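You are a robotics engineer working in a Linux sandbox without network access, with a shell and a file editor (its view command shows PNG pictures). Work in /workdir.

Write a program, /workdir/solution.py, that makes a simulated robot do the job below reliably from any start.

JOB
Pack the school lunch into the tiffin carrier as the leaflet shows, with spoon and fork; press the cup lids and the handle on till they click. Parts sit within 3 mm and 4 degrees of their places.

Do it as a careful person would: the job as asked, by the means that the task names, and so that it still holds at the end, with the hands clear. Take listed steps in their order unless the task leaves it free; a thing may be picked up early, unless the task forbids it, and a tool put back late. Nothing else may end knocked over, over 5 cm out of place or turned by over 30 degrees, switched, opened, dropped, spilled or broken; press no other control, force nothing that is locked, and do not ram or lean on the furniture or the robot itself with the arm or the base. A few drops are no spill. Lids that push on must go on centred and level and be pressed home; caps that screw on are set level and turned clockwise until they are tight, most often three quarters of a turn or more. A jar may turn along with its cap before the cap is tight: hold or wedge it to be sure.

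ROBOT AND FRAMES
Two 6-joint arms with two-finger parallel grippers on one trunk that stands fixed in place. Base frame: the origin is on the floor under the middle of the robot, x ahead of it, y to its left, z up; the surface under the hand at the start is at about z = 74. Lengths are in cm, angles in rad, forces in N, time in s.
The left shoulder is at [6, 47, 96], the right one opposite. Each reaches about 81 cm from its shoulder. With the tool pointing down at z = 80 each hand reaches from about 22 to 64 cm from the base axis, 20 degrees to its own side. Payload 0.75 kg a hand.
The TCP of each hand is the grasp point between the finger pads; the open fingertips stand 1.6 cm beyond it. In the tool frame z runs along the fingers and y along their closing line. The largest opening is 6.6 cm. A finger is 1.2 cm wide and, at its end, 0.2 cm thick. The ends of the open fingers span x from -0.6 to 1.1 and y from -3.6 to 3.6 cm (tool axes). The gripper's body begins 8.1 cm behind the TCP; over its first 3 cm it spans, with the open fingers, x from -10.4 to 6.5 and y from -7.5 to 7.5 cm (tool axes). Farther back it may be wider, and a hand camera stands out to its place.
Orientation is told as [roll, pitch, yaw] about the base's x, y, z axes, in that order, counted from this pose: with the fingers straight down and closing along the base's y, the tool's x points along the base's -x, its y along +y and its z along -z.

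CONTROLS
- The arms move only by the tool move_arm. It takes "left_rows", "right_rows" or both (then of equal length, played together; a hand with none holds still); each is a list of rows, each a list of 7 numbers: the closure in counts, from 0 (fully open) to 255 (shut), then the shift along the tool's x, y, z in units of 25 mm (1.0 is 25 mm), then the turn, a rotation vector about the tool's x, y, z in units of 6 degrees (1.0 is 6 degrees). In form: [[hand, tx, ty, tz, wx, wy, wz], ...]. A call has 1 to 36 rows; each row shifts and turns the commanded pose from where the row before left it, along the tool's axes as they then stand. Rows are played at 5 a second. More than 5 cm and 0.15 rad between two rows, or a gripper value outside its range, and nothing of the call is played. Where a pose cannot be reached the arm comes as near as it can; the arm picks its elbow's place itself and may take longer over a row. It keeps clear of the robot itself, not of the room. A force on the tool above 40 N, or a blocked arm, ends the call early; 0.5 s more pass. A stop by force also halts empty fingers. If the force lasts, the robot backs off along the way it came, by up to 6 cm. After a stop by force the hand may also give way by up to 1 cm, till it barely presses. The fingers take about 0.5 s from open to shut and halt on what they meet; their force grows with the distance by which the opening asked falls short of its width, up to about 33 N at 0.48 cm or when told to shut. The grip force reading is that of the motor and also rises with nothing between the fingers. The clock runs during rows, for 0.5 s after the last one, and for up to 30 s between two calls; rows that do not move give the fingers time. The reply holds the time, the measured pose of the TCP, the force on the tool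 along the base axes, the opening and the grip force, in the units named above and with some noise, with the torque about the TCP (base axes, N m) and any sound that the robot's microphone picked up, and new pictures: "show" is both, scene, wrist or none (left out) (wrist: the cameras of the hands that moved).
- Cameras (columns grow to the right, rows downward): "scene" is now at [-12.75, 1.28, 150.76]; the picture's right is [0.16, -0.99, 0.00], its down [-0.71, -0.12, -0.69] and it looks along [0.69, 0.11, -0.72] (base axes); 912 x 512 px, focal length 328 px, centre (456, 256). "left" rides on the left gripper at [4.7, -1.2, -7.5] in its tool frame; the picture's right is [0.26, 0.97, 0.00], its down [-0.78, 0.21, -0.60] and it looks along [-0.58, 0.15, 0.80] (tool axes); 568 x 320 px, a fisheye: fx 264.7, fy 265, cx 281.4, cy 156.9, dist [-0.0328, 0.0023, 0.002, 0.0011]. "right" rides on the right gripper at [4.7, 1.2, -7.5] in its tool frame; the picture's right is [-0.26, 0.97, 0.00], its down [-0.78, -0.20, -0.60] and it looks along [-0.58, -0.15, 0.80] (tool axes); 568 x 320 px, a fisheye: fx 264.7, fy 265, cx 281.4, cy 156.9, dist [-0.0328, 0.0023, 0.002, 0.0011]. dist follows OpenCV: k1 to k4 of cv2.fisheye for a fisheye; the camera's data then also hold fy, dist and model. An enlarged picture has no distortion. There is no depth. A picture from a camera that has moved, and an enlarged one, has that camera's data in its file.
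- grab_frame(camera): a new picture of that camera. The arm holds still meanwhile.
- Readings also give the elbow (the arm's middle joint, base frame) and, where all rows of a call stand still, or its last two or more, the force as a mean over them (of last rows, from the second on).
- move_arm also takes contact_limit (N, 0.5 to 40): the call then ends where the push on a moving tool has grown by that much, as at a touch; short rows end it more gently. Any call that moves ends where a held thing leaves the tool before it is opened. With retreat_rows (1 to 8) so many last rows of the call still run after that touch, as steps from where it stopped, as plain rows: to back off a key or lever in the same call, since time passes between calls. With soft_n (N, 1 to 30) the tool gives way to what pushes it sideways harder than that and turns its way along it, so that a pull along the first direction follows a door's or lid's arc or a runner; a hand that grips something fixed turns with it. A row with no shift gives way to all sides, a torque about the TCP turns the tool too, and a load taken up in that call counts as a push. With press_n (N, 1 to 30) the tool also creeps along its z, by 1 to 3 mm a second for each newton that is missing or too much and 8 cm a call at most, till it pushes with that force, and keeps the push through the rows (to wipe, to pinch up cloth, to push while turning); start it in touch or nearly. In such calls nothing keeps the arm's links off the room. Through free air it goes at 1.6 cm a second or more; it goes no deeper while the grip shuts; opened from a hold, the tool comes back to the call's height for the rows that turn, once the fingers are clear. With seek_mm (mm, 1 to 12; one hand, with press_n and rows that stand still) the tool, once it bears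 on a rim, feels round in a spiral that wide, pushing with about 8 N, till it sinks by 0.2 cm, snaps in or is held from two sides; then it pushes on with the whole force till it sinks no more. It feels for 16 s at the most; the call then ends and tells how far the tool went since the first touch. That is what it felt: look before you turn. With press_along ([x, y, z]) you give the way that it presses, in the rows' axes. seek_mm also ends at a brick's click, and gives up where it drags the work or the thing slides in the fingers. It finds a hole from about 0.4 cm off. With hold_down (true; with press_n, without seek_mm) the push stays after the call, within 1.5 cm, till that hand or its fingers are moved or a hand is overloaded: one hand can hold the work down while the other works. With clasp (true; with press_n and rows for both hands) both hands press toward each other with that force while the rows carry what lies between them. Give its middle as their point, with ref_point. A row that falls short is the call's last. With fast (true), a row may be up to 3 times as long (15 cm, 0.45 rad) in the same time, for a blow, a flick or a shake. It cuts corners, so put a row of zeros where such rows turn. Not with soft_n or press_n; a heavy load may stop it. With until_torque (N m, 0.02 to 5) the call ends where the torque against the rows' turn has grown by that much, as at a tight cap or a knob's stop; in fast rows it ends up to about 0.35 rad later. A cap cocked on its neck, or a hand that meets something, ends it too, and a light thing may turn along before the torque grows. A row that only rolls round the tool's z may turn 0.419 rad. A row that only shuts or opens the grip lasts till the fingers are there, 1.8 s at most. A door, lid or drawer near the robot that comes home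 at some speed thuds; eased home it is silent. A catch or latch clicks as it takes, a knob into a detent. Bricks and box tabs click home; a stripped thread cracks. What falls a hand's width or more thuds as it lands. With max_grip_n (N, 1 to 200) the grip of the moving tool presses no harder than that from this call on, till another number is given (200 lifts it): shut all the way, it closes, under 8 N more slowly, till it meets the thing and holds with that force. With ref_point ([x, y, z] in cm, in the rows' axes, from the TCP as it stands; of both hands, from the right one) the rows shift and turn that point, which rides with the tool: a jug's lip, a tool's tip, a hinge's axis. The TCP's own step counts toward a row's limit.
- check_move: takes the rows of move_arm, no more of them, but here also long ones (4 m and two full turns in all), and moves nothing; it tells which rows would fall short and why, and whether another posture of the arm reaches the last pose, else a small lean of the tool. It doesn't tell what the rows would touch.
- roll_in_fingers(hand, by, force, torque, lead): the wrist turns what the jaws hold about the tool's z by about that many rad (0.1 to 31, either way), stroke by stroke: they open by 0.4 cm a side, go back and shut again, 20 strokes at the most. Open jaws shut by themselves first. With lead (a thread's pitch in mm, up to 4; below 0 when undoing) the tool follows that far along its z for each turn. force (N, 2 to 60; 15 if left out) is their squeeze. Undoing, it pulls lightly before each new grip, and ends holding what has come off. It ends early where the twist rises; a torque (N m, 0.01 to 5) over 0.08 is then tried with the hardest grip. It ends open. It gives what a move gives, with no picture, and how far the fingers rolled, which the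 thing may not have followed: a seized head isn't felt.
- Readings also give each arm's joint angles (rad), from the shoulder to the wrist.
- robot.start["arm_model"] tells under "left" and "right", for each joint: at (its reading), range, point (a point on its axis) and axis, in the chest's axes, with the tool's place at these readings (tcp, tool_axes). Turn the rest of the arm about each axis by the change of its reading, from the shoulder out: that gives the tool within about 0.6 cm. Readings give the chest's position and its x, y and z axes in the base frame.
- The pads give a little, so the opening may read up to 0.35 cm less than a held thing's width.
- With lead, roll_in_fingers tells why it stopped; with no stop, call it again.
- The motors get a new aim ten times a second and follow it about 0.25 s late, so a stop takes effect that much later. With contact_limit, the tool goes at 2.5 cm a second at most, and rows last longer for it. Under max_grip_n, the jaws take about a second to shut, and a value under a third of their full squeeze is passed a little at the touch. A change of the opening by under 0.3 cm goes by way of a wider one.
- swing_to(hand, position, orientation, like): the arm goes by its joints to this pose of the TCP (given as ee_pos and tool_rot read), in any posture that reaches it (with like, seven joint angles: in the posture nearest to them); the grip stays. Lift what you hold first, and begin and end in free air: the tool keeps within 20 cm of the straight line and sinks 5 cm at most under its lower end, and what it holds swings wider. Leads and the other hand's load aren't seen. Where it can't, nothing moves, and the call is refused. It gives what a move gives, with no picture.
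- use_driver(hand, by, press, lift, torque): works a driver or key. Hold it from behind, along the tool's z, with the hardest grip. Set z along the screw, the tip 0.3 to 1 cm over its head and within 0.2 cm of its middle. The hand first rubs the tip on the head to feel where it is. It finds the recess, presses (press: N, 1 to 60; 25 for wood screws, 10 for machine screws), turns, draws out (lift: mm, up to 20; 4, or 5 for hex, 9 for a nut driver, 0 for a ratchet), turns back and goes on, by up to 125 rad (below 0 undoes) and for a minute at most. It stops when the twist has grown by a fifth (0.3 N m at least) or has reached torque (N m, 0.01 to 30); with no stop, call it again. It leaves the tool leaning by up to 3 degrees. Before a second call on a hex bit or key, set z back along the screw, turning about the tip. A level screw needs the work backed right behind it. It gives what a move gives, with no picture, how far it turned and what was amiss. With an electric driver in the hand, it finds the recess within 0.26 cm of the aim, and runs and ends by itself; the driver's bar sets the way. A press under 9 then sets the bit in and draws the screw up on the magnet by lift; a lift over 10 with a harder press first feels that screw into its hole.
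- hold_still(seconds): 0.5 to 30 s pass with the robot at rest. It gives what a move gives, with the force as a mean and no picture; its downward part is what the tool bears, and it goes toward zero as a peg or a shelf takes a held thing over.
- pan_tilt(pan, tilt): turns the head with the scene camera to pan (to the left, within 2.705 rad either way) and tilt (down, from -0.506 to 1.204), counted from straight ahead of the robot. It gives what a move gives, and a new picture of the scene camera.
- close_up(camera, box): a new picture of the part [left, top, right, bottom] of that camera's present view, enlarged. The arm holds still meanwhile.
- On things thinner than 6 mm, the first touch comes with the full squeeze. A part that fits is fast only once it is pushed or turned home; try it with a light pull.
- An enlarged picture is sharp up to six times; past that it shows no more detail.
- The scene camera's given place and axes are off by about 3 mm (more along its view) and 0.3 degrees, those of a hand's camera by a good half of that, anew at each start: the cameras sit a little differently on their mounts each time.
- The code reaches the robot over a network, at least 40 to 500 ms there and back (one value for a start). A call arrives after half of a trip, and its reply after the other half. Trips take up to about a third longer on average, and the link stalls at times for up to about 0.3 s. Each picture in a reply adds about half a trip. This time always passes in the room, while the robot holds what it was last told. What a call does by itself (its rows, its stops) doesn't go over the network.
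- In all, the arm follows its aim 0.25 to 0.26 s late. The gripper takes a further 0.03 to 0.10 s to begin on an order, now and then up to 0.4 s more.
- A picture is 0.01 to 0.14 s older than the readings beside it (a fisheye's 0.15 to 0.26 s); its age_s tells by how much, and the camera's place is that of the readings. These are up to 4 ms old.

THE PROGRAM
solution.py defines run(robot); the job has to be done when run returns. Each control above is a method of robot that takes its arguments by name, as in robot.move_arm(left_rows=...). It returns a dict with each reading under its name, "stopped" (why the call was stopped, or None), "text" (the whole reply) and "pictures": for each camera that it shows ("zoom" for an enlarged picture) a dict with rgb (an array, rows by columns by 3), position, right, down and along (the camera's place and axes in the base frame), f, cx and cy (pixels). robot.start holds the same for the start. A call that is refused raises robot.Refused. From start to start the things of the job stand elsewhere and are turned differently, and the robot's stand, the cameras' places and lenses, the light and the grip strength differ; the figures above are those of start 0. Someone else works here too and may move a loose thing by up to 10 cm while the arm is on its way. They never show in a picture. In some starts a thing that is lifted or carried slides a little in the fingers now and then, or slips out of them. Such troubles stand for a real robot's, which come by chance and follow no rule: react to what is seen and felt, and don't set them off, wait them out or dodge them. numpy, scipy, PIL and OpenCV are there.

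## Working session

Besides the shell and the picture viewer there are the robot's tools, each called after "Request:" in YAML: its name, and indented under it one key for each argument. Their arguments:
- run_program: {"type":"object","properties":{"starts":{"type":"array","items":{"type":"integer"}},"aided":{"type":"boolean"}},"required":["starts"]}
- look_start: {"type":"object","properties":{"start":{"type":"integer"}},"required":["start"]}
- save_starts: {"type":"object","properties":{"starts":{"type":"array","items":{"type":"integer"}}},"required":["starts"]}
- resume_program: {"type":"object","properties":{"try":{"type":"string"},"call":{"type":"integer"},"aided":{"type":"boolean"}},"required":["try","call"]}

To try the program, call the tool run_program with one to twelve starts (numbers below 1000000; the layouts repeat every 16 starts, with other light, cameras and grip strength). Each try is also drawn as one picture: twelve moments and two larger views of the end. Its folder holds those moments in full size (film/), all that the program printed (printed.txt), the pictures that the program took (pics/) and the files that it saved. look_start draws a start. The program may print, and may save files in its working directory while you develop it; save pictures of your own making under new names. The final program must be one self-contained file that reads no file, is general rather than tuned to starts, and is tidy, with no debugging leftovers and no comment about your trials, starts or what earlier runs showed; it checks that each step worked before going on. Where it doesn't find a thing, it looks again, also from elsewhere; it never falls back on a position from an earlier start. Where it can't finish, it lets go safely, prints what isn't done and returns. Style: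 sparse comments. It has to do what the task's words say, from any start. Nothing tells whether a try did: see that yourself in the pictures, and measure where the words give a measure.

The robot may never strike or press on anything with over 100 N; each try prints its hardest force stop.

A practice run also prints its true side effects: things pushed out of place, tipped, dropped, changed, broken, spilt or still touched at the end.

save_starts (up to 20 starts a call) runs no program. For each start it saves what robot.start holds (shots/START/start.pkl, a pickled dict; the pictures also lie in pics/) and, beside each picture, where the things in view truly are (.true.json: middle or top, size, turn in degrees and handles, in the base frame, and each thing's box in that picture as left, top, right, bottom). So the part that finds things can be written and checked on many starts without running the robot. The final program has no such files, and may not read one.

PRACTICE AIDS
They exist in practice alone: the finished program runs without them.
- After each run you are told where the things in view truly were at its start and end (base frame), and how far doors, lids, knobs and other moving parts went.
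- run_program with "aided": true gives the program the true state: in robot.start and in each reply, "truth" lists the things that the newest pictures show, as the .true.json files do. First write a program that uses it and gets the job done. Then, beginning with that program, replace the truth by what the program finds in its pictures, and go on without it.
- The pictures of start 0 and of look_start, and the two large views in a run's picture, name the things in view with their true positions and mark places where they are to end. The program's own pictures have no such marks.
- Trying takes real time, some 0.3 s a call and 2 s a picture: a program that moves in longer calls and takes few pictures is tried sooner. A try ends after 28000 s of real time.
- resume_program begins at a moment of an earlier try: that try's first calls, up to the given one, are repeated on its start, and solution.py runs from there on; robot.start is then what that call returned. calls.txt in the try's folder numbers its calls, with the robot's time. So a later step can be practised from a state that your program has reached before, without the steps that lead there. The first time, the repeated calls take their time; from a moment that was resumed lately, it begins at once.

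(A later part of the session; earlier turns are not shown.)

Request:
run_program:
  starts: [76,78,79,81,85,89,91]
  aided: true

```text
start 76: the program ran to its end; ended at 1233 s after 610 calls; force stops 0; side effects: none; picture: runs/030_start76/film.png
truly, at the start (base frame, cm): tiffin carrier frame middle [52.9, 22.5, 83.8], turned -90.0 degrees; noodle tin middle [59.0, 39.6, 76.8], turned 85.0 degrees; plain tin middle [58.0, 55.5, 76.8], turned 92.0 degrees; divided tin middle [57.9, 5.5, 76.8], turned 110.0 degrees; tiffin carrier lid middle [57.7, -10.9, 75.4], turned 91.0 degrees; boiled egg half middle [34.9, 40.9, 75.3], turned -105.0 degrees; boiled egg half middle [40.9, 38.4, 75.3], turned -90.0 degrees; sweet rice fritter middle [39.1, 59.9, 75.4], turned 160.0 degrees; sweet rice fritter middle [31.1, 22.7, 75.4], turned 43.0 degrees; sweet rice fritter middle [31.6, 29.4, 75.4], turned 177.0 degrees; sweet rice fritter middle [36.6, 51.0, 75.8], turned 154.0 degrees; stew cup middle [41.0, 9.2, 75.5], turned -133.0 degrees; sauce cup middle [40.0, -0.8, 75.5], turned 59.0 degrees; tiffin spoon middle [33.8, -11.4, 81.1], turned -69.0 degrees; tiffin fork middle [39.8, -9.1, 81.1], turned -69.0 degrees; carrier handle middle [40.8, 21.9, 76.4], turned -81.0 degrees
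truly, at the end (base frame, cm): tiffin carrier frame middle [52.8, 22.6, 83.8], turned -90.0 degrees; noodle tin middle [52.8, 22.5, 77.2], turned -18.0 degrees; plain tin middle [52.8, 22.5, 82.2], turned 17.0 degrees; divided tin middle [52.9, 22.6, 87.2], turned 91.0 degrees; tiffin carrier lid middle [52.9, 22.7, 90.8], turned 161.0 degrees; tiffin spoon middle [52.7, 30.1, 89.0], turned -90.0 degrees; tiffin fork middle [52.8, 15.1, 89.0], turned -90.0 degrees; carrier handle middle [52.8, 22.6, 94.7], turned -90.0 degrees; teal cup lid middle [52.8, 19.7, 83.0], turned -172.0 degrees; threaded spindle middle [34.4, -50.0, 79.6], turned 90.0 degrees; fine-holed die middle [34.4, -33.9, 76.3], turned 90.0 degrees; wide-holed die middle [34.4, -42.1, 76.3], turned 90.0 degrees; star die middle [34.4, -25.7, 76.3], turned 90.0 degrees; wooden die board middle [34.4, -37.5, 75.8], turned -90.0 degrees; brass thumb nut middle [42.4, -31.5, 74.7], turned 90.0 degrees; rice dough roll middle [45.9, -22.0, 77.1], turned 90.0 degrees
Trying again: the left arm was stopped: stopped in row 8 (left hand): the held thing left the tool; the commanded pose is now the measured one.
left: []

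start 78: the program ran to its end; ended at 1313 s after 637 calls; force stops 0; side effects: none; picture: runs/030_start78/film.png
truly, at the start (base frame, cm): tiffin carrier frame middle [52.9, 22.5, 83.8], turned -90.0 degrees; noodle tin middle [57.5, 39.4, 76.8], turned 92.0 degrees; plain tin middle [58.8, 54.9, 76.8], turned -64.0 degrees; divided tin middle [51.0, 6.7, 76.8], turned 92.0 degrees; tiffin carrier lid middle [52.3, -7.9, 75.4], turned 81.0 degrees; boiled egg half middle [35.8, 59.7, 75.0], turned -9.0 degrees; boiled egg half middle [34.1, 45.0, 75.3], turned -73.0 degrees; sweet rice fritter middle [41.4, 53.4, 75.8], turned 37.0 degrees; sweet rice fritter middle [28.7, 38.5, 75.4], turned -94.0 degrees; sweet rice fritter middle [39.0, 28.8, 75.4], turned 31.0 degrees; sweet rice fritter middle [45.4, 60.2, 75.4], turned -146.0 degrees; stew cup middle [39.2, 19.9, 75.5], turned 3.0 degrees; sauce cup middle [39.3, 8.9, 75.5], turned 35.0 degrees; tiffin spoon middle [33.2, -6.9, 81.1], turned -94.0 degrees; tiffin fork middle [39.6, -7.3, 81.1], turned -94.0 degrees; carrier handle middle [32.0, 25.1, 76.4], turned 78.0 degrees
truly, at the end (base frame, cm): tiffin carrier frame middle [52.9, 22.5, 83.8], turned -90.0 degrees; noodle tin middle [53.0, 22.5, 77.2], turned -17.0 degrees; plain tin middle [53.1, 22.5, 82.2], turned -144.0 degrees; divided tin middle [53.2, 22.5, 87.2], turned 92.0 degrees; tiffin carrier lid middle [53.2, 22.5, 90.8], turned 132.0 degrees; boiled egg half middle [50.6, 22.4, 78.1], turned -90.0 degrees; stew cup middle [53.1, 25.1, 81.7], turned 93.0 degrees; tiffin spoon middle [53.0, 29.9, 89.0], turned 90.0 degrees; tiffin fork middle [52.7, 14.8, 89.0], turned -90.0 degrees; carrier handle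 middle [52.9, 22.5, 94.7], turned -90.0 degrees; teal cup lid middle [53.1, 19.7, 83.0], turned -115.0 degrees; fine-holed die middle [34.4, -33.9, 76.3], turned 90.0 degrees; threaded spindle middle [34.4, -50.0, 79.6], turned 90.0 degrees; wide-holed die middle [34.4, -42.1, 76.3], turned 90.0 degrees; star die middle [34.4, -25.7, 76.3], turned 90.0 degrees; wooden die board middle [34.4, -37.5, 75.8], turned -90.0 degrees
left: []

start 79: the program ran to its end; ended at 1563 s after 774 calls; force stops 0; side effects: none; picture: runs/030_start79/film.png
truly, at the start (base frame, cm): tiffin carrier frame middle [52.9, 22.5, 83.8], turned -90.0 degrees; noodle tin middle [56.3, 40.3, 76.8], turned 88.0 degrees; plain tin middle [56.1, 55.7, 76.8], turned 98.0 degrees; divided tin middle [57.9, 5.5, 76.8], turned 110.0 degrees; tiffin carrier lid middle [55.8, -9.5, 75.4], turned 94.0 degrees; boiled egg half middle [31.2, 25.0, 75.0], turned 145.0 degrees; boiled egg half middle [41.1, 39.8, 75.3], turned -87.0 degrees; sweet rice fritter middle [29.2, 42.6, 75.6], turned -39.0 degrees; sweet rice fritter middle [39.4, 52.8, 75.8], turned 100.0 degrees; sweet rice fritter middle [34.5, 61.8, 75.4], turned -10.0 degrees; sweet rice fritter middle [35.7, 44.8, 75.8], turned -87.0 degrees; stew cup middle [45.2, 10.0, 75.5], turned 69.0 degrees; sauce cup middle [31.0, -17.7, 75.5], turned -171.0 degrees; tiffin spoon middle [35.4, -6.9, 81.1], turned -68.0 degrees; tiffin fork middle [41.3, -4.6, 81.1], turned -68.0 degrees; carrier handle middle [40.2, 25.0, 76.4], turned -73.0 degrees
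truly, at the end (base frame, cm): tiffin carrier frame middle [52.9, 22.4, 83.8], turned -90.0 degrees; noodle tin middle [52.8, 22.3, 77.2], turned -35.0 degrees; plain tin middle [52.9, 22.3, 82.2], turned 4.0 degrees; divided tin middle [52.9, 22.2, 87.2], turned 85.0 degrees; tiffin carrier lid middle [55.8, -9.5, 75.4], turned 94.0 degrees; sweet rice fritter middle [50.5, 20.1, 86.6], turned 10.0 degrees; sweet rice fritter middle [54.9, 19.8, 86.6], turned -142.0 degrees; sweet rice fritter middle [34.5, 61.8, 75.4], turned -10.0 degrees; sweet rice fritter middle [55.2, 24.1, 86.6], turned 156.0 degrees; stew cup middle [52.9, 25.1, 81.7], turned -161.0 degrees; tiffin spoon middle [35.4, -6.9, 81.1], turned -68.0 degrees; tiffin fork middle [41.3, -4.6, 81.1], turned -68.0 degrees; carrier handle middle [40.2, 25.0, 76.4], turned -73.0 degrees; fine-holed die middle [34.4, -33.9, 76.3], turned 90.0 degrees; threaded spindle middle [34.4, -50.0, 79.6], turned 90.0 degrees; wide-holed die middle [34.4, -42.1, 76.3], turned 90.0 degrees
Trying again: the left arm was stopped: stopped in row 8 (left hand): the held thing left the tool; the commanded pose is now the measured one.
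Trying again: the left arm was stopped: stopped in row 3 (left hand): the held thing left the tool; the commanded pose is now the measured one.
Trying again: the left arm was stopped: stopped in row 3 (left hand): the held thing left the tool; the commanded pose is now the measured one.
Trying again: the fingers met something at the fritter.
Trying again: the fingers met something at the fritter.
Trying again: the fritter is not in the fingers.
Trying again: the fingers met something at the fritter.
Trying again: the left arm was stopped: stopped in row 1 (left hand): the held thing left the tool; the commanded pose is now the measured one.
Trying again: the left arm was stopped: stopped in row 4 (left hand): the held thing left the tool; the commanded pose is now the measured one.
Trying again: the fritter is not in the fingers.
Trying again: the left arm was stopped: stopped in row 2 (left hand): the held thing left the tool; the commanded pose is now the measured one.
Trying again: the left arm was stopped: stopped in row 2 (left hand): the held thing left the tool; the commanded pose is now the measured one.
Trying again: the fritter is not between the fingers.
Trying again: the fingers met something at the fritter.
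Trying again: the left arm was stopped: stopped in row 3 (left hand): the held thing left the tool; the commanded pose is now the measured one.
Stopping: the fritter does not get to its place
left: ['fritter', 'fritter', 'lid', 'handle', 'spoon', 'fork']

start 81: the program ran to its end; ended at 1341 s after 626 calls; force stops 0; side effects: none; picture: runs/030_start81/film.png
truly, at the start (base frame, cm): tiffin carrier frame middle [52.9, 22.5, 83.8], turned -90.0 degrees; noodle tin middle [57.8, 38.8, 76.8], turned 85.0 degrees; plain tin middle [58.9, 55.3, 76.8], turned 63.0 degrees; divided tin middle [57.9, 5.5, 76.8], turned 110.0 degrees; tiffin carrier lid middle [58.0, -11.4, 75.4], turned 94.0 degrees; boiled egg half middle [32.4, 29.3, 75.0], turned -40.0 degrees; boiled egg half middle [41.7, 30.6, 75.0], turned 130.0 degrees; sweet rice fritter middle [35.6, 60.1, 75.4], turned -78.0 degrees; sweet rice fritter middle [29.1, 46.6, 75.4], turned 128.0 degrees; sweet rice fritter middle [45.5, 59.2, 75.4], turned -29.0 degrees; sweet rice fritter middle [42.7, 23.8, 75.4], turned -112.0 degrees; stew cup middle [37.7, 4.9, 75.5], turned 55.0 degrees; sauce cup middle [40.6, 16.8, 75.5], turned 106.0 degrees; tiffin spoon middle [31.7, -7.3, 81.1], turned -99.0 degrees; tiffin fork middle [38.0, -8.4, 81.1], turned -99.0 degrees; carrier handle middle [62.5, 22.2, 76.4], turned 81.0 degrees
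truly, at the end (base frame, cm): tiffin carrier frame middle [52.9, 22.5, 83.8], turned -90.0 degrees; noodle tin middle [52.9, 22.4, 77.2], turned -24.0 degrees; plain tin middle [53.0, 22.4, 82.2], turned -16.0 degrees; divided tin middle [53.0, 22.5, 87.2], turned 90.0 degrees; tiffin carrier lid middle [52.9, 22.5, 90.8], turned 115.0 degrees; tiffin spoon middle [53.0, 29.9, 89.0], turned 90.0 degrees; tiffin fork middle [52.9, 14.8, 89.0], turned -90.0 degrees; carrier handle middle [52.9, 22.5, 94.7], turned 90.0 degrees; teal cup lid middle [53.0, 19.7, 83.0], turned 126.0 degrees; fine-holed die middle [34.4, -33.9, 76.3], turned 90.0 degrees; threaded spindle middle [34.4, -50.0, 79.6], turned 90.0 degrees; wide-holed die middle [34.4, -42.1, 76.3], turned 90.0 degrees; star die middle [34.4, -25.7, 76.3], turned 90.0 degrees; wooden die board middle [34.4, -37.5, 75.8], turned -90.0 degrees; brass thumb nut middle [42.4, -31.5, 74.7], turned 90.0 degrees; rice dough roll middle [45.9, -22.0, 77.1], turned 90.0 degrees
left: []

start 85: the program ran to its end; ended at 1212 s after 632 calls; force stops 0; side effects: none; picture: runs/030_start85/film.png
truly, at the start (base frame, cm): tiffin carrier frame middle [57.6, 27.2, 83.8], turned 175.0 degrees; noodle tin middle [57.9, 43.5, 76.8], turned -84.0 degrees; plain tin middle [60.1, 59.4, 76.8], turned 1.0 degrees; divided tin middle [55.6, 11.2, 76.8], turned 114.0 degrees; tiffin carrier lid middle [52.7, -4.5, 75.4], turned 95.0 degrees; boiled egg half middle [36.4, 58.3, 75.3], turned -5.0 degrees; boiled egg half middle [39.3, 51.2, 75.3], turned 98.0 degrees; sweet rice fritter middle [29.2, 57.5, 75.6], turned 84.0 degrees; sweet rice fritter middle [34.2, 27.3, 75.4], turned -70.0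 degrees; sweet rice fritter middle [31.5, 35.3, 75.4], turned -62.0 degrees; sweet rice fritter middle [48.1, 42.5, 75.4], turned 95.0 degrees; stew cup middle [40.9, 18.9, 75.5], turned 89.0 degrees; sauce cup middle [43.6, 6.4, 75.5], turned 90.0 degrees; tiffin spoon middle [35.7, -2.4, 81.1], turned -104.0 degrees; tiffin fork middle [41.9, -4.0, 81.1], turned -104.0 degrees; carrier handle middle [43.2, 30.6, 76.4], turned -63.0 degrees
truly, at the end (base frame, cm): tiffin carrier frame middle [58.0, 27.0, 83.8], turned 174.0 degrees; noodle tin middle [58.1, 26.9, 77.2], turned -97.0 degrees; plain tin middle [58.1, 26.9, 82.2], turned -44.0 degrees; divided tin middle [58.1, 26.9, 87.2], turned 174.0 degrees; tiffin carrier lid middle [58.0, 27.0, 90.8], turned 89.0 degrees; tiffin spoon middle [50.3, 27.8, 89.0], turned -6.0 degrees; tiffin fork middle [65.8, 26.1, 89.0], turned -6.0 degrees; carrier handle middle [58.0, 27.0, 94.7], turned -6.0 degrees; threaded spindle middle [34.4, -45.0, 79.6], turned 90.0 degrees; wide-holed die middle [34.4, -37.1, 76.3], turned 90.0 degrees; fine-holed die middle [34.4, -28.9, 76.3], turned 90.0 degrees; wooden die board middle [34.4, -32.5, 75.8], turned -90.0 degrees; star die middle [34.4, -20.7, 76.3], turned 90.0 degrees; brass thumb nut middle [42.4, -26.5, 74.7], turned 90.0 degrees; three-legged press stand middle [53.8, -32.5, 78.7], turned -90.0 degrees; press crank middle [43.4, -47.4, 76.5], turned -90.0 degrees
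Trying again: the left arm can't reach where it should go.
left: []

start 89: the program ran to its end; ended at 1270 s after 657 calls; force stops 0; side effects: none; picture: runs/030_start89/film.png
truly, at the start (base frame, cm): tiffin carrier frame middle [55.7, 23.4, 83.8], turned -89.0 degrees; noodle tin middle [57.2, 39.5, 76.8], turned 91.0 degrees; plain tin middle [53.0, 55.5, 76.8], turned 89.0 degrees; divided tin middle [58.3, 5.9, 76.8], turned 108.0 degrees; tiffin carrier lid middle [60.4, -9.7, 75.4], turned 91.0 degrees; boiled egg half middle [32.2, 58.9, 75.0], turned -87.0 degrees; boiled egg half middle [40.9, 38.4, 75.3], turned -90.0 degrees; sweet rice fritter middle [32.3, 29.7, 75.4], turned -78.0 degrees; sweet rice fritter middle [34.6, 43.4, 75.8], turned -18.0 degrees; sweet rice fritter middle [40.9, 51.6, 75.8], turned -130.0 degrees; sweet rice fritter middle [65.7, 52.9, 75.4], turned -105.0 degrees; stew cup middle [39.1, 7.9, 75.5], turned -9.0 degrees; sauce cup middle [35.6, -15.0, 75.5], turned -68.0 degrees; tiffin spoon middle [34.3, -6.4, 81.1], turned -102.0 degrees; tiffin fork middle [40.6, -7.8, 81.1], turned -102.0 degrees; carrier handle middle [41.9, 19.7, 76.4], turned 86.0 degrees
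truly, at the end (base frame, cm): tiffin carrier frame middle [55.7, 23.3, 83.8], turned -89.0 degrees; noodle tin middle [55.7, 23.3, 77.2], turned 173.0 degrees; plain tin middle [55.7, 23.2, 82.2], turned 21.0 degrees; divided tin middle [55.7, 23.3, 87.2], turned 91.0 degrees; tiffin carrier lid middle [55.8, 23.4, 90.8], turned 142.0 degrees; sweet rice fritter middle [53.6, 21.2, 86.6], turned 3.0 degrees; tiffin spoon middle [55.5, 31.2, 89.0], turned -89.0 degrees; tiffin fork middle [56.0, 15.7, 89.0], turned -89.0 degrees; carrier handle middle [55.7, 23.3, 94.7], turned -89.0 degrees; teal cup lid middle [55.8, 20.4, 83.0], turned -42.0 degrees; fine-holed die middle [34.4, -33.9, 76.3], turned 90.0 degrees; threaded spindle middle [34.4, -50.0, 79.6], turned 90.0 degrees; wide-holed die middle [34.4, -42.1, 76.3], turned 90.0 degrees; star die middle [34.4, -25.7, 76.3], turned 90.0 degrees; wooden die board middle [34.4, -37.5, 75.8], turned -90.0 degrees; brass thumb nut middle [42.4, -31.5, 74.7], turned 90.0 degrees
Trying again: something has been moved.
left: []

start 91: the program ran to its end; ended at 1695 s after 758 calls; force stops 0; side effects: none; picture: runs/030_start91/film.png
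truly, at the start (base frame, cm): tiffin carrier frame middle [57.5, 23.2, 83.8], turned -92.0 degrees; noodle tin middle [62.2, 40.3, 76.8], turned 90.0 degrees; plain tin middle [61.4, 55.1, 76.8], turned 99.0 degrees; divided tin middle [62.7, 5.8, 76.8], turned 106.0 degrees; tiffin carrier lid middle [63.3, -11.4, 75.4], turned 94.0 degrees; boiled egg half middle [37.3, 16.8, 75.0], turned -161.0 degrees; boiled egg half middle [70.5, 21.0, 75.0], turned -76.0 degrees; sweet rice fritter middle [41.8, 44.2, 75.8], turned -158.0 degrees; sweet rice fritter middle [45.8, 36.0, 75.9], turned -96.0 degrees; sweet rice fritter middle [46.4, 61.5, 75.4], turned -128.0 degrees; sweet rice fritter middle [52.1, 37.7, 75.4], turned -31.0 degrees; stew cup middle [36.8, 28.7, 75.5], turned 113.0 degrees; sauce cup middle [39.9, -14.4, 75.5], turned 29.0 degrees; tiffin spoon middle [37.3, -6.7, 81.1], turned -95.0 degrees; tiffin fork middle [43.7, -7.3, 81.1], turned -95.0 degrees; carrier handle middle [44.2, 19.7, 76.4], turned 90.0 degrees
truly, at the end (base frame, cm): tiffin carrier frame middle [57.6, 23.2, 83.8], turned -92.0 degrees; noodle tin middle [57.7, 23.2, 77.2], turned 123.0 degrees; plain tin middle [57.6, 23.2, 82.2], turned 17.0 degrees; divided tin middle [57.6, 23.2, 87.2], turned 88.0 degrees; tiffin carrier lid middle [57.7, 23.2, 90.8], turned 142.0 degrees; sweet rice fritter middle [55.6, 25.4, 86.6], turned -160.0 degrees; sweet rice fritter middle [55.4, 21.1, 86.6], turned -22.0 degrees; tiffin spoon middle [57.8, 31.0, 89.0], turned -92.0 degrees; tiffin fork middle [57.4, 15.5, 89.0], turned -92.0 degrees; carrier handle middle [57.6, 23.2, 94.7], turned -92.0 degrees; fine-holed die middle [39.4, -33.9, 76.3], turned 90.0 degrees; threaded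 spindle middle [39.4, -50.0, 79.6], turned 90.0 degrees; wide-holed die middle [39.4, -42.1, 76.3], turned 90.0 degrees; star die middle [39.4, -25.7, 76.3], turned 90.0 degrees; wooden die board middle [39.4, -37.5, 75.8], turned -90.0 degrees; brass thumb nut middle [47.4, -31.5, 74.7], turned 90.0 degrees
Trying again: the left arm was stopped: stopped in row 8 (left hand): the held thing left the tool; the commanded pose is now the measured one.
Trying again: something has been moved.
left: []
```

```bash
cd /workdir/dev; export OMP_NUM_THREADS=1 OPENBLAS_NUM_THREADS=1; python3 t107.py $(ls ../runs | grep -E '^030_') | head -7;  python3 verdict.py $(ls ../runs | grep -E '^030_'); grep -nE "PRINT|PLACED|TAKE|FIND|PUT|TRUTH" ../runs/030_start79/log.txt | awk '$2>=380' | cut -c1-210 | sed -n 1,70p
```

```text
030_start76 noo +0.10 +0.00 pla +0.10 +0.00 div +0.00 +0.10 lid -0.10 +0.10 fri 0.12 0.23 0.08 0.11
030_start78 noo +0.00 +0.10 pla +0.00 +0.20 div +0.00 +0.30 lid +0.00 +0.30 fri 0.42 0.22 0.18 0.20
030_start79 noo +0.10 -0.10 pla +0.10 +0.00 div +0.20 +0.00 fri 0.46 0.49 0.40
030_start81 noo +0.10 +0.00 pla +0.10 +0.10 div +0.00 +0.10 lid +0.00 +0.00 fri 0.12 0.03 0.08 0.11
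030_start85 noo +0.11 -0.09 pla +0.11 -0.09 div +0.11 -0.09 lid +0.00 +0.00 fri 0.10 0.20 0.06 0.10
030_start89 noo +0.00 +0.00 pla +0.10 -0.00 div +0.00 +0.00 lid -0.10 +0.10 fri 0.23 0.10 0.12 0.13
030_start91 noo -0.00 +0.10 pla +0.00 -0.00 div +0.00 -0.00 lid -0.00 +0.10 fri 0.18 0.11 0.05 0.12
030_start76 noo 0.10 egg 0.00 egg 0.14 pla 0.10 sau 0.17 ste 0.25 div 0.10 fri 0.12 fri 0.23 fri 0.08 fri 0.11 lid 0.14 han 0.00 spo 0.14 for 0.10/t2 missing [] snaps 3
030_start78 noo 0.10 egg 0.32!! egg 0.22 pla 0.20 sau 0.21 ste 0.24 div 0.30/y2!! fri 0.42!! fri 0.22 fri 0.18 fri 0.20 lid 0.30!! han 0.00 spo 0.22 for 0.22/t3 missing [] snaps 3
030_start79 noo 0.14 egg 0.10/y-2 egg 0.00/y-2 pla 0.10 sau 0.07 ste 0.03 div 0.20/y-5!! fri 0.46!! fri 0.49!! fri 0.18/t6/z-0.2!! missing ['fritter', 'lid', 'handle', 'spoon', 'fork'] snaps 2
030_start81 noo 0.10 egg 0.00 egg 0.14 pla 0.14 sau 0.12 ste 0.16 div 0.10 fri 0.12 fri 0.03 fri 0.08 fri 0.11 lid 0.00 han 0.00 spo 0.22/t2 for 0.10 missing [] snaps 3
030_start85 noo 0.14 egg 0.29/y2 egg 0.06/y2 pla 0.14 sau 0.09 ste 0.12 div 0.14 fri 0.10 fri 0.20 fri 0.06 fri 0.10 lid 0.00 han 0.00 spo 0.14/t3 for 0.26/t3 missing [] snaps 3
030_start89 noo 0.00 egg 0.06 egg 0.25 pla 0.10 sau 0.18 ste 0.06 div 0.00 fri 0.23 fri 0.10 fri 0.12 fri 0.13 lid 0.14 han 0.00 spo 0.31/t3!! for 0.17 missing [] snaps 3
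030_start91 noo 0.10 egg 0.10 egg 0.10 pla 0.00 sau 0.07 ste 0.10 div 0.00 fri 0.18 fri 0.11 fri 0.05 fri 0.12 lid 0.10 han 0.00 spo 0.21 for 0.12 missing [] snaps 3
331: 385  770.5 PRINT Trying again: the left arm was stopped: stopped in row 3 (left hand): the held thing left the tool; the commanded pose is now the measured one.
333: 388  773.6 TRUTH frame [52.8, 22.5, 83.8] yaw -90.0 tilt 0.0 mine [53.56 22.02] -90.7 | divided tin [0.  0.2] z[10.4 16. ] yaw -176 tilt 0 | fritter [1.7 2.4] z[11.2 14.1] yaw -43 tilt 0 | plain tin [0.  0
335: 389  773.6 FIND fritter False [56.43 19.94 85.92] -> [56.43 19.94 85.92]
336: 391  786.8 FIND fritter True [56.43 19.94 85.92] -> [55.96 20.31 85.2 ]
337: 391  786.8 TAKE left fritter [55.96 20.31 85.2 ] lean 15 w 3.1/3.7
347: 404  814.8 PUT fritter [55.75 19.79 85.2 ] way -2.63 () 0.2
358: 418  828.8 PLACED fritter False try 3
359: 418  828.8 TRUTH frame [52.8, 22.5, 83.8] yaw -90.0 tilt 0.0 mine [53.58 22.02] -90.7 | divided tin [0.  0.1] z[10.4 16. ] yaw -176 tilt 0 | fritter [1.9 2.2] z[11.2 14.1] yaw -41 tilt 0 | plain tin [0.  0
361: 418  828.8 TAKE left fritter [55.72 20.16 85.25] lean 25 w 3.2/3.8
369: 427  848.6 PRINT Trying again: the left arm was stopped: stopped in row 3 (left hand): the held thing left the tool; the commanded pose is now the measured one.
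371: 430  851.8 TRUTH frame [52.8, 22.5, 83.8] yaw -90.0 tilt 0.0 mine [53.57 22.02] -90.6 | divided tin [ 0.  -0.1] z[10.4 16. ] yaw -176 tilt 0 | fritter [1.7 1.9] z[11.2 14.1] yaw -41 tilt 0 | plain tin [0. 
373: 431  851.8 FIND fritter False [55.91 20.   85.99] -> [55.91 20.   85.99]
374: 433  863.9 FIND fritter True [55.91 20.   85.99] -> [55.53 20.4  85.18]
375: 433  863.9 TAKE left fritter [55.53 20.4  85.18] lean 20 w 3.1/3.7
381: 443  886.2 PRINT Trying again: the fingers met something at the fritter.
384: 446  890.3 TRUTH frame [52.8, 22.5, 83.8] yaw -90.0 tilt 0.0 mine [53.52 22.  ] -90.7 | divided tin [0. 0.] z[10.4 16. ] yaw -176 tilt 0 | fritter [1.7 1.9] z[11.2 14.1] yaw -41 tilt 0 | plain tin [0. 0.] 
386: 446  890.3 TAKE left fritter [55.51 20.36 85.22] lean 20 w 3.2/3.8
392: 456  909.3 PRINT Trying again: the fingers met something at the fritter.
395: 459  913.5 TRUTH frame [52.9, 22.5, 83.8] yaw -90.0 tilt 0.0 mine [53.53 22.  ] -90.7 | divided tin [ 0.1 -0.1] z[10.4 16. ] yaw -176 tilt 0 | fritter [1.8 1.9] z[11.2 14.1] yaw -41 tilt 0 | plain tin [0. 
397: 459  913.5 TAKE left fritter [55.53 20.34 85.22] lean 25 w 3.2/3.8
409: 473  936.5 PRINT Trying again: the fritter is not in the fingers.
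411: 475  939.8 TRUTH frame [52.9, 22.5, 83.8] yaw -90.0 tilt 0.0 mine [53.56 22.  ] -90.7 | divided tin [ 0.  -0.1] z[10.4 16. ] yaw -176 tilt 0 | fritter [1.8 1.9] z[11.2 14.1] yaw -43 tilt 0 | plain tin [0. 
413: 476  939.8 FIND fritter False [55.07 19.93 84.74] -> [55.07 19.93 84.74]
414: 479  954.8 FIND fritter True [55.07 19.93 84.74] -> [55.58 20.3  85.2 ]
415: 479  954.8 TAKE left fritter [55.58 20.3  85.2 ] lean 20 w 3.2/3.8
422: 490  984.8 PRINT Trying again: the fingers met something at the fritter.
425: 493  988.9 TRUTH frame [52.9, 22.4, 83.8] yaw -90.0 tilt 0.0 mine [53.54 21.99] -90.6 | divided tin [0. 0.] z[10.4 16. ] yaw -176 tilt 0 | fritter [1.8 2. ] z[11.2 14.1] yaw -42 tilt 0 | plain tin [0. 0.] 
427: 493  988.9 TAKE left fritter [55.62 20.3  85.22] lean 25 w 3.3/3.8
437: 507 1013.5 PUT fritter [55.9 19.9 85.2] way -2.61 () 0
445: 520 1025.2 PLACED fritter True try 9
446: 520 1025.2 TRUTH frame [52.9, 22.4, 83.8] yaw -90.0 tilt 0.0 mine [53.61 22.  ] -90.7 | divided tin [-0.1 -0.1] z[10.4 16. ] yaw -176 tilt 0 | fritter [2.1 2.2] z[11.2 14.1] yaw -43 tilt 0 | plain tin [0. 
448: 520 1025.2 TAKE left fritter [36.4  44.48 74.38] lean 15 w 3.4/5.2
459: 536 1077.6 PUT fritter [55.58 24.26 85.2 ] way 5.93 () 0.8
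476: 554 1103.5 PLACED fritter False try 1
477: 554 1103.5 TRUTH frame [52.9, 22.4, 83.8] yaw -90.0 tilt 0.0 mine [53.6 22. ] -90.8 | divided tin [-0.1 -0.1] z[10.4 16. ] yaw -176 tilt 0 | fritter [2.1 2.2] z[11.2 14.1] yaw -43 tilt 0 | fritter [-2.5  2
479: 554 1103.5 TAKE left fritter [55.62 24.46 85.27] lean 25 w 3.2/3.8
489: 566 1123.3 PUT fritter [55.69 24.26 85.2 ] way -0.34 () 0
499: 575 1131.0 PLACED fritter True try 2
500: 575 1131.0 TRUTH frame [52.9, 22.4, 83.8] yaw -90.0 tilt 0.0 mine [53.64 22.01] -90.5 | divided tin [-0.1 -0.1] z[10.4 16. ] yaw -176 tilt 0 | fritter [2.1 2.2] z[11.2 14.1] yaw -43 tilt 0 | fritter [-2.3 
502: 575 1131.0 TAKE left fritter [29.91 42.36 74.15] lean 15 w 3.4/5.2
513: 587 1178.7 PUT fritter [51. 44. 74.] way 0.00 () 0
521: 596 1192.6 TRUTH frame [52.9, 22.4, 83.8] yaw -90.0 tilt 0.0 mine [53.58 21.99] -90.9 | divided tin [-0.1 -0.1] z[10.4 16. ] yaw -176 tilt 0 | fritter [2.1 2.2] z[11.2 14.1] yaw -43 tilt 0 | fritter [-2.3 
523: 596 1192.6 TAKE left fritter [51. 44. 74.] lean 15 w 3.4/5.2
534: 613 1233.5 PUT fritter [51.37 19.78 85.2 ] way 2.44 () 1.0
552: 629 1252.8 PLACED fritter False try 2
553: 629 1252.8 TRUTH frame [52.9, 22.4, 83.8] yaw -90.0 tilt 0.0 mine [53.62 22.  ] -90.5 | divided tin [-0.1 -0.1] z[10.4 16. ] yaw -176 tilt 0 | fritter [ 2.  -2.4] z[11.2 14.1] yaw 102 tilt 0 | fritter [2.1
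555: 629 1252.8 TAKE left fritter [51.21 19.92 85.2 ] lean 25 w 3.2/3.8
566: 641 1269.9 PUT fritter [51.41 19.76 85.2 ] way 2.44 () 0
568: 642 1271.2 PRINT Trying again: the left arm was stopped: stopped in row 1 (left hand): the held thing left the tool; the commanded pose is now the measured one.
570: 645 1274.5 TRUTH frame [52.9, 22.5, 83.8] yaw -90.0 tilt 0.0 mine [53.57 21.99] -90.5 | divided tin [-0.1 -0.1] z[10.4 16. ] yaw -178 tilt 0 | fritter [ 1.8 -2.1] z[11.2 14.1] yaw 104 tilt 0 | fritter [2.1
572: 646 1274.5 FIND fritter False [51.35 19.87 85.76] -> [51.35 19.87 85.76]
573: 648 1286.8 FIND fritter True [51.35 19.87 85.76] -> [51.79 20.5  85.19]
574: 648 1286.8 TAKE left fritter [51.79 20.5  85.19] lean 20 w 3.2/3.8
582: 660 1332.8 PRINT Trying again: the left arm was stopped: stopped in row 4 (left hand): the held thing left the tool; the commanded pose is now the measured one.
584: 663 1336.9 TRUTH frame [52.9, 22.5, 83.8] yaw -90.0 tilt 0.0 mine [53.58 21.99] -91.1 | divided tin [-0.1  0. ] z[10.4 16. ] yaw -178 tilt 0 | fritter [ 1.9 -1.8] z[11.2 14.1] yaw 103 tilt 0 | fritter [2.1
586: 664 1336.9 FIND fritter True [51.91 20.48 87.28] -> [51.97 20.47 85.19]
587: 664 1336.9 TAKE left fritter [51.97 20.47 85.19] lean 20 w 3.2/3.8
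600: 681 1388.5 PUT fritter [51.41 19.8  85.2 ] way 1.92 () 0.6
604: 684 1392.3 PRINT Trying again: the fritter is not in the fingers.
605: 684 1392.3 TRUTH frame [52.9, 22.5, 83.8] yaw -90.0 tilt 0.0 mine [53.59 22.  ] -90.9 | divided tin [ 0.  -0.2] z[10.4 16. ] yaw -180 tilt 0 | fritter [ 1.9 -2.4] z[11.2 14.1] yaw 98 tilt 0 | fritter [2.3 
607: 685 1392.3 FIND fritter True [51.35 18.65 89.11] -> [51.13 20.1  85.19]
608: 685 1392.3 TAKE left fritter [51.13 20.1  85.19] lean 25 w 3.2/3.8
618: 696 1412.9 PUT fritter [51.27 19.83 85.2 ] way 1.97 () 0.2
620: 697 1414.9 PRINT Trying again: the left arm was stopped: stopped in row 2 (left hand): the held thing left the tool; the commanded pose is now the measured one.
622: 700 1418.1 TRUTH frame [52.9, 22.5, 83.8] yaw -90.0 tilt 0.0 mine [53.58 21.99] -90.6 | divided tin [ 0.  -0.2] z[10.4 16. ] yaw -180 tilt 0 | fritter [ 1.9 -2.1] z[11.2 14.1] yaw 97 tilt 0 | fritter [2.2 
624: 701 1418.1 FIND fritter False [51.18 19.67 85.61] -> [51.18 19.67 85.61]
625: 703 1429.7 FIND fritter True [51.18 19.67 85.61] -> [51.68 20.1  85.2 ]
626: 703 1429.7 TAKE left fritter [51.68 20.1  85.2 ] lean 25 w 3.1/3.7
636: 718 1458.2 PUT fritter [51.26 19.82 85.2 ] way 1.97 () 0
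638: 719 1459.4 PRINT Trying again: the left arm was stopped: stopped in row 2 (left hand): the held thing left the tool; the commanded pose is now the measured one.Exception ignored on flushing sys.stdout:
BrokenPipeError: [Errno 32] Broken pipe
```

View /workdir/runs/030_start79/film.png

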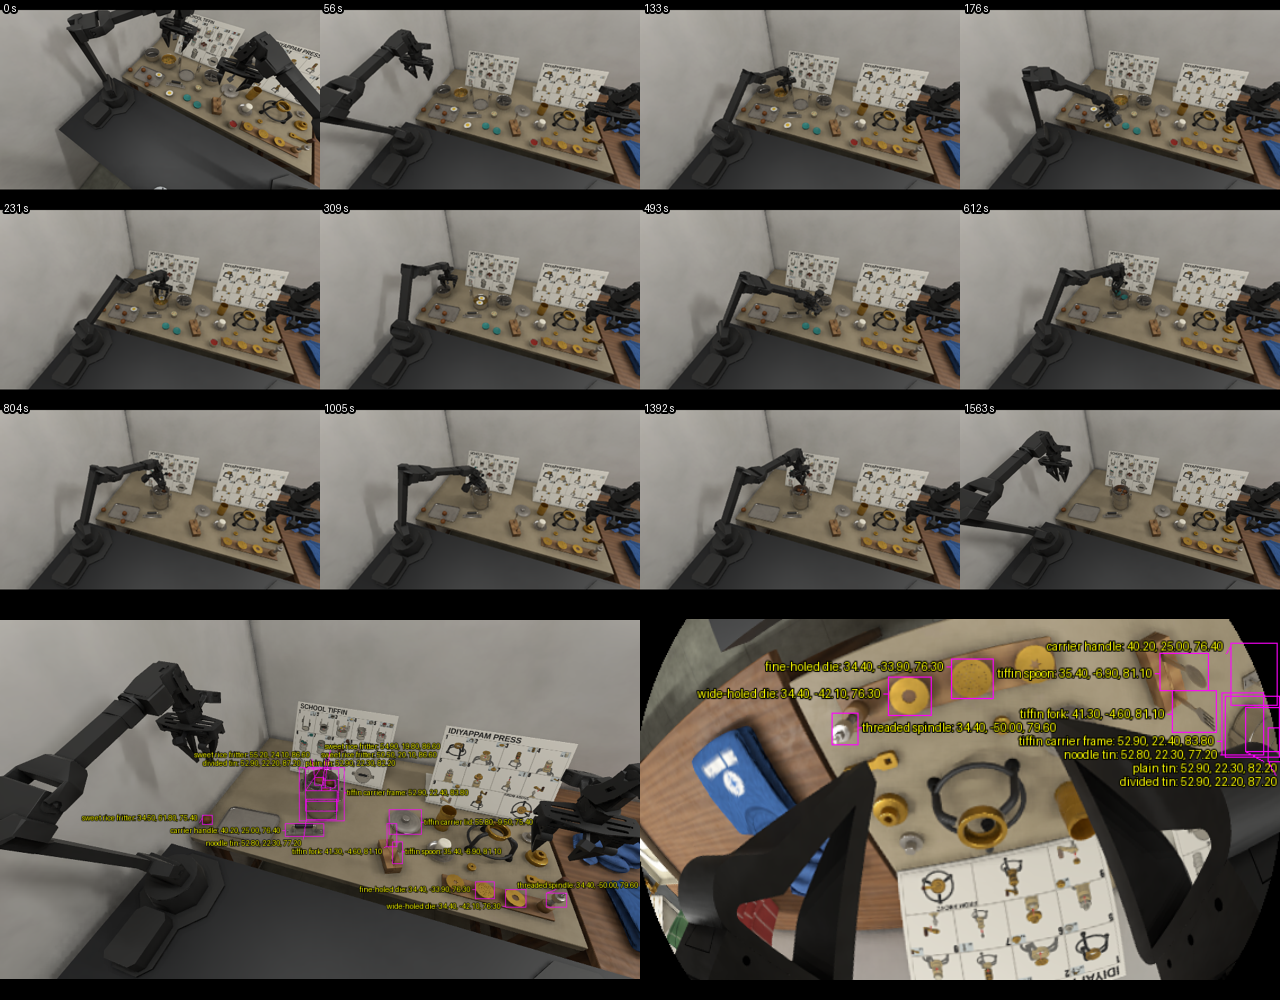

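```bash
cd /workdir/runs; awk '$1>=318 && $1<=433' 030_start79/log.txt | grep -v CHECKP | cut -c1-250
```

```text
 318  642.4   settle True 2 [0.00 0.10 -0.15 | -0.4 -0.6 -0.1]
 319  644.5   move z5.3 [-0.12 0.09 -0.13 | 0.3 0.1 0.0] F [-12.7, 9.7, 2.1]
 320  645.4   settle True 1 [-0.05 -0.02 -0.07 | -0.0 -0.3 0.1]
 321  647.2   shut 0.33 29.8
 322  649.4   move z11.8 [-0.07 0.07 0.24 | -0.2 -0.2 -0.0] F [3.9, -3.1, -5.4]
 324  649.4   fit f0324 cam [-0.04 -0.09 0.05 | 0.0 0.0 0.0] divided tin 0.67/211 [-0.02 -0.09 -0.02 | 1.5 -1.0 -0.4]
 324  649.4   grip off [0.00 -0.06 -0.01 | 1.4 -1.6 -0.4] gap 0.29
 324  649.4 PUT divided tin [53.61 21.99 84.4 ] way 1.57 (0, 5, 0.4) 0
 327  657.0   fit f0327 cam [0.06 0.01 -0.04 | 0.1 0.1 0.0] divided tin 0.71/255 [0.11 0.07 0.02 | 0.5 0.9 0.4] frame 0.82/293 [0.01 -0.03 0.00 | 0.0 -0.0 -0.3] plain tin 0.76/142 [-0.00 -0.10 -0.00 | 0.0 0.0 0.0]
 328  659.4   move z17.3 [0.02 0.01 0.14 | -0.0 -0.1 -0.2] F [0.8, -0.8, 3.4]
 328  659.4   settle True 0 [0.04 -0.01 0.15 | -0.0 -0.1 -0.2]
 329  661.9   move z16.9 [0.07 0.05 -0.03 | -0.0 -0.1 0.1] F [8.6, -3.0, -2.6]
 329  661.9   settle True 0 [0.08 0.05 -0.02 | -0.0 -0.1 0.1]
 330  662.9   settle True 1 [0.04 -0.09 0.04 | -0.2 -0.1 -0.3]
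 332  662.9   fit f0332 cam [-0.02 0.01 0.00 | 0.0 -0.0 -0.1] divided tin 0.74/246 [0.09 -0.03 -0.06 | 0.5 0.2 0.5] frame 0.83/238 [0.01 0.00 0.00 | 0.0 0.0 -0.0] plain tin 0.66/117 [0.03 0.06 -0.00 | 0.0 0.0 0.0]
 336  668.0   settle True 4 [-0.05 0.01 -0.01 | 0.4 0.1 -0.0]
 337  669.8   move z15.5 [-0.04 0.11 -0.35 | 0.4 0.3 0.1] F [-2.0, 2.9, 5.9]
 340  672.7   settle True 3 [-0.03 0.01 -0.04 | -0.3 0.1 -0.3]
 340  672.7   lower True (0, 0)
 342  676.0   move z18.8 [-0.00 0.07 -0.18 | 0.3 0.2 -0.0] F [6.6, -4.2, -2.6]
 344  676.0   fit f0344 cam [0.02 0.00 0.05 | -0.2 -0.0 -0.1] frame 0.70/379 [-0.00 0.05 -0.00 | -0.0 0.0 -0.3] plain tin 0.79/126 [-0.04 0.06 0.00 | -0.0 -0.0 0.0] divided tin 0.72/347 [-0.01 -0.06 0.06 | 0.0 0.3 0.5]
 344  676.0   error divided tin [ 0.08 -0.06  0.06] aside 0.09 h 0.06 lean 0.3 yaw 0.8
 344  676.0 PLACED divided tin True try 1
 344  676.0 TRUTH frame [52.8, 22.5, 83.8] yaw -90.0 tilt 0.0 mine [53.63 22.02] -91.1 | divided tin [0.2 0.1] z[10.4 16. ] yaw -179 tilt 0 | plain tin [0.2 0.1] z[ 5.4 11. ] yaw 96 tilt 0 | stew cup [-2.7  0. ] z[6.2 9.3] yaw -69 tilt 0 | sauce cup 
 344  676.0 TAKE left fritter [40.14 52.49 74.38] lean 15 w 3.4/5.2
 348  712.1   fit f0348 cam [0.06 -0.04 -0.05 | 0.1 0.1 -0.0]
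 349  715.1   move z6.3 [0.15 0.08 0.01 | 0.1 -0.4 -0.2] F [-6.8, -2.3, 1.8]
 351  715.1   fit f0351 cam [0.01 0.11 0.01 | -0.1 0.0 0.0] fritter 0.79/108 [0.08 0.06 0.08 | -0.0 0.0 0.0]
 352  716.6   settle True 1 [-0.01 0.01 0.06 | -0.1 0.2 -0.1]
 353  718.6   move z3.3 [0.07 0.00 0.02 | -0.0 -0.0 0.0] F [2.2, -0.5, 2.3]
 353  718.6   settle True 0 [0.07 0.00 0.02 | -0.0 -0.0 0.0]
 354  721.4   shut 3.37 7.9
 355  723.5   move z9.8 [0.07 -0.06 -0.10 | -0.2 -0.0 0.2] F [-0.4, 0.1, -5.2]
 357  723.5   fit f0357 cam [0.04 -0.05 0.04 | 0.0 0.0 0.0] fritter 0.75/83 [0.07 -0.01 -0.01 | -0.0 0.0 -0.0]
 357  723.5   grip off [-0.08 -0.05 -0.24 | -0.0 -0.2 -0.3] gap 3.37
 357  723.5 PUT fritter [55.66 19.76 85.2 ] way 3.67 () 1.0
 360  731.1   fit f0360 cam [-0.01 -0.06 0.09 | -0.0 -0.0 0.1] fritter 0.72/68 [-0.14 0.02 0.26 | 0.0 -0.2 0.0] frame 0.82/386 [-0.01 0.05 0.00 | 0.0 0.0 0.1] divided tin 0.67/386 [0.14 0.02 0.00 | -0.0 -0.0 1.5]
 362  734.3   settle True 2 [-0.04 -0.06 0.00 | -0.2 0.4 -0.2]
 363  736.5   move z15.7 [0.02 -0.04 0.02 | 0.0 0.2 0.1] F [-3.9, 1.0, 1.8]
 363  736.5   settle True 0 [0.01 -0.04 0.02 | 0.0 0.2 0.1]
 365  736.5   fit f0365 cam [-0.04 0.01 -0.04 | -0.0 0.0 0.0] fritter 0.49/55 [-0.07 0.04 0.08 | 0.0 -0.1 0.0] frame 0.86/374 [-0.01 0.02 -0.00 | 0.0 0.0 -0.0] divided tin 0.68/357 [0.02 0.00 0.00 | -0.0 -0.0 -0.2]
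 365  736.5   fit f0365 cam [-0.05 0.01 -0.05 | -0.0 -0.0 0.0] fritter 0.59/59 [-0.07 -0.04 0.05 | 0.0 -0.0 -0.0] frame 0.86/373 [-0.00 0.00 0.00 | 0.0 0.0 0.0] divided tin 0.69/357 [0.00 0.00 -0.00 | -0.0 -0.0 0.0]
 366  739.6   move z15.3 [-0.11 0.02 -0.01 | 0.1 0.2 0.1] F [-3.0, 0.9, 0.7]
 367  740.6   settle True 1 [-0.03 -0.02 0.02 | 0.0 -0.2 0.0]
 367  740.6   lower True (0, 0)
 369  744.2   move z18.3 [0.00 0.20 -0.01 | -0.1 -0.2 0.0] F [0.0, -0.2, -4.3]
 371  744.2   fit f0371 cam [0.01 -0.00 0.01 | -0.1 -0.0 0.1] frame 0.83/423 [0.01 -0.01 0.00 | 0.0 0.0 -0.0] divided tin 0.66/424 [0.01 0.00 -0.00 | 0.0 -0.0 0.3] fritter 0.62/94 [-0.28 -0.74 0.01 | 0.0 -0.0 -0.0]
 371  744.2   error fritter [-0.13  0.77  0.01] aside 0.78 h 0.01 lean 0.0 yaw 0.0
 375  749.6   fit f0375 cam [0.02 0.02 0.04 | 0.1 0.0 0.1] frame 0.79/420 [0.00 -0.01 0.00 | 0.0 0.0 -0.0] divided tin 0.63/484 [0.01 0.00 -0.00 | -0.0 -0.0 -0.1] fritter 0.63/83 [0.01 0.02 0.04 | -0.0 0.0 -0.0]
 375  749.6   error fritter [-0.13  0.76  0.04] aside 0.77 h 0.04 lean 0.0 yaw 0.0
 375  749.6 PLACED fritter False try 1
 375  749.6 TRUTH frame [52.8, 22.5, 83.8] yaw -90.0 tilt 0.0 mine [53.58 22.02] -90.7 | divided tin [0.1 0.1] z[10.4 16. ] yaw -179 tilt 0 | fritter [2.1 3. ] z[11.2 14.1] yaw -45 tilt 0 | plain tin [0.2 0.1] z[ 5.4 11. ] yaw 96 tilt 0 | stew cup [-
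 375  749.6 TAKE left fritter [56.57 19.94 85.24] lean 30 w 3.2/3.8
 379  761.6   fit f0379 cam [-0.03 0.05 0.02 | 0.1 0.1 -0.0]
 381  761.6   fit f0381 cam [-0.05 -0.05 -0.13 | 0.1 -0.0 -0.0] fritter 0.64/90 [0.08 0.03 -0.04 | -0.0 0.0 -0.0]
 382  764.6   settle True 1 [0.08 -0.05 0.25 | -0.1 -0.3 0.2]
 383  766.6   move z14.6 [-0.01 0.06 0.00 | 0.1 -0.2 -0.4] F [-6.7, 4.2, 1.5]
 383  766.6   settle True 0 [-0.01 0.06 0.00 | 0.1 -0.2 -0.4]
 384  768.4   shut 2.92 5.8
 385  770.5 REPLY move_arm stopped in row 3 (left hand): the held thing left the tool; the commanded pose is now the measured one stopped in row 3 (left hand): the held thing left the tool; the commanded pose is now the measured one
 385  770.5 PRINT Trying again: the left arm was stopped: stopped in row 3 (left hand): the held thing left the tool; the commanded pose is now the measured one.
 387  772.9   move z14.9 [0.01 -0.10 0.10 | -0.0 -0.0 -0.1] F [0.5, -0.3, 2.1]
 388  773.6 TRUTH frame [52.8, 22.5, 83.8] yaw -90.0 tilt 0.0 mine [53.56 22.02] -90.7 | divided tin [0.  0.2] z[10.4 16. ] yaw -176 tilt 0 | fritter [1.7 2.4] z[11.2 14.1] yaw -43 tilt 0 | plain tin [0.  0.1] z[ 5.4 11. ] yaw 97 tilt 0 | stew cup [-
 389  773.6 FIND fritter False [56.43 19.94 85.92] -> [56.43 19.94 85.92]
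 391  786.8 FIND fritter True [56.43 19.94 85.92] -> [55.96 20.31 85.2 ]
 391  786.8 TAKE left fritter [55.96 20.31 85.2 ] lean 15 w 3.1/3.7
 395  805.7   fit f0395 cam [0.04 0.02 0.07 | 0.1 0.1 -0.0]
 397  805.7   fit f0397 cam [-0.05 -0.04 -0.04 | 0.0 -0.0 -0.0] fritter 0.68/78 [0.02 0.03 0.02 | 0.0 0.0 -0.0]
 397  805.7   settle True 0 [0.07 0.02 0.19 | 0.1 -0.2 -0.0]
 398  809.6   move z14.9 [0.11 -0.14 0.08 | 0.0 -0.3 -0.4] F [-4.6, 3.1, 3.0]
 400  811.6   settle True 2 [-0.05 0.02 0.06 | 0.4 0.4 0.2]
 401  813.6   shut 2.97 5.9
 402  814.8   move z15.2 [0.05 0.03 -0.00 | -0.2 -0.1 0.2] F [-0.2, 1.1, -4.2]
 404  814.8   fit f0404 cam [0.04 -0.01 -0.00 | 0.0 0.0 0.0] fritter 0.56/54 [0.10 0.02 0.13 | -0.0 0.2 0.0]
 404  814.8   grip off [0.14 -0.02 0.08 | -0.1 0.0 0.2] gap 2.96
 404  814.8 PUT fritter [55.75 19.79 85.2 ] way -2.63 () 0.2
 405  816.7   move z15.2 [0.05 -0.01 0.20 | -0.1 -0.4 -0.1] F [12.5, -5.3, -2.1]
 405  816.7   settle True 0 [0.08 -0.02 0.20 | -0.1 -0.4 -0.1]
 407  816.7   fit f0407 cam [-0.04 -0.01 0.01 | -0.1 -0.2 -0.0] fritter 0.51/43 [-0.05 -0.01 -0.02 | 0.0 -0.1 0.0] frame 0.83/417 [-0.03 0.07 0.00 | 0.0 -0.0 0.1] divided tin 0.69/361 [0.08 0.13 0.00 | -0.0 -0.0 2.7]
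 410  820.7   settle False 3 [0.15 -0.08 0.01 | -0.5 -0.5 0.1]
 410  820.7   lower True (0, 0)
 412  823.8   move z18.2 [0.06 0.13 0.10 | 0.1 0.1 0.2] F [1.0, -0.6, -3.5]
 414  823.8   fit f0414 cam [-0.00 0.02 0.04 | -0.0 -0.0 0.0] frame 0.82/446 [0.00 0.00 -0.00 | 0.0 0.0 -0.0] divided tin 0.71/419 [0.01 -0.01 0.00 | -0.0 0.0 0.4] fritter 0.67/83 [0.27 -0.01 0.01 | -0.0 0.0 -0.0]
 414  823.8   error fritter [-0.24 -0.13  0.01] aside 0.27 h 0.01 lean 0.0 yaw 0.0
 418  828.8   fit f0418 cam [-0.00 0.01 0.03 | 0.1 0.0 0.1] frame 0.82/413 [0.00 -0.01 0.00 | 0.0 0.0 0.0] divided tin 0.68/491 [0.02 -0.00 -0.00 | -0.0 -0.0 -0.2] fritter 0.74/78 [0.01 0.03 0.05 | -0.0 0.0 -0.0]
 418  828.8   error fritter [-0.24 -0.17  0.05] aside 0.29 h 0.05 lean 0.0 yaw 0.0
 418  828.8 PLACED fritter False try 3
 418  828.8 TRUTH frame [52.8, 22.5, 83.8] yaw -90.0 tilt 0.0 mine [53.58 22.02] -90.7 | divided tin [0.  0.1] z[10.4 16. ] yaw -176 tilt 0 | fritter [1.9 2.2] z[11.2 14.1] yaw -41 tilt 0 | plain tin [0.  0.1] z[ 5.4 11. ] yaw 97 tilt 0 | stew cup [-
 418  828.8 TAKE left fritter [55.72 20.16 85.25] lean 25 w 3.2/3.8
 422  840.7   fit f0422 cam [-0.02 0.01 0.05 | 0.1 0.1 0.1]
 424  840.7   fit f0424 cam [-0.02 -0.01 -0.07 | 0.0 -0.0 -0.0] fritter 0.74/72 [0.06 0.01 -0.05 | 0.0 0.0 -0.0]
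 424  840.7   settle True 0 [-0.04 -0.08 -0.15 | 0.4 0.0 -0.4]
 425  844.4   move z14.6 [-0.04 -0.06 -0.05 | -0.2 0.2 0.4] F [-7.6, 3.4, 1.0]
 425  844.4   settle True 0 [-0.04 -0.06 -0.05 | -0.2 0.2 0.4]
 426  846.5   shut 2.8 4.9
 427  848.6 REPLY move_arm stopped in row 3 (left hand): the held thing left the tool; the commanded pose is now the measured one stopped in row 3 (left hand): the held thing left the tool; the commanded pose is now the measured one
 427  848.6 PRINT Trying again: the left arm was stopped: stopped in row 3 (left hand): the held thing left the tool; the commanded pose is now the measured one.
 429  851.0   move z14.9 [0.12 -0.05 0.13 | -0.1 -0.2 0.1] F [1.1, -0.1, 2.4]
 430  851.8 TRUTH frame [52.8, 22.5, 83.8] yaw -90.0 tilt 0.0 mine [53.57 22.02] -90.6 | divided tin [ 0.  -0.1] z[10.4 16. ] yaw -176 tilt 0 | fritter [1.7 1.9] z[11.2 14.1] yaw -41 tilt 0 | plain tin [0. 0.] z[ 5.4 11. ] yaw 97 tilt 0 | stew cup [-
 431  851.8 FIND fritter False [55.91 20.   85.99] -> [55.91 20.   85.99]
 433  863.9 FIND fritter True [55.91 20.   85.99] -> [55.53 20.4  85.18]
 433  863.9 TAKE left fritter [55.53 20.4  85.18] lean 20 w 3.1/3.7
```

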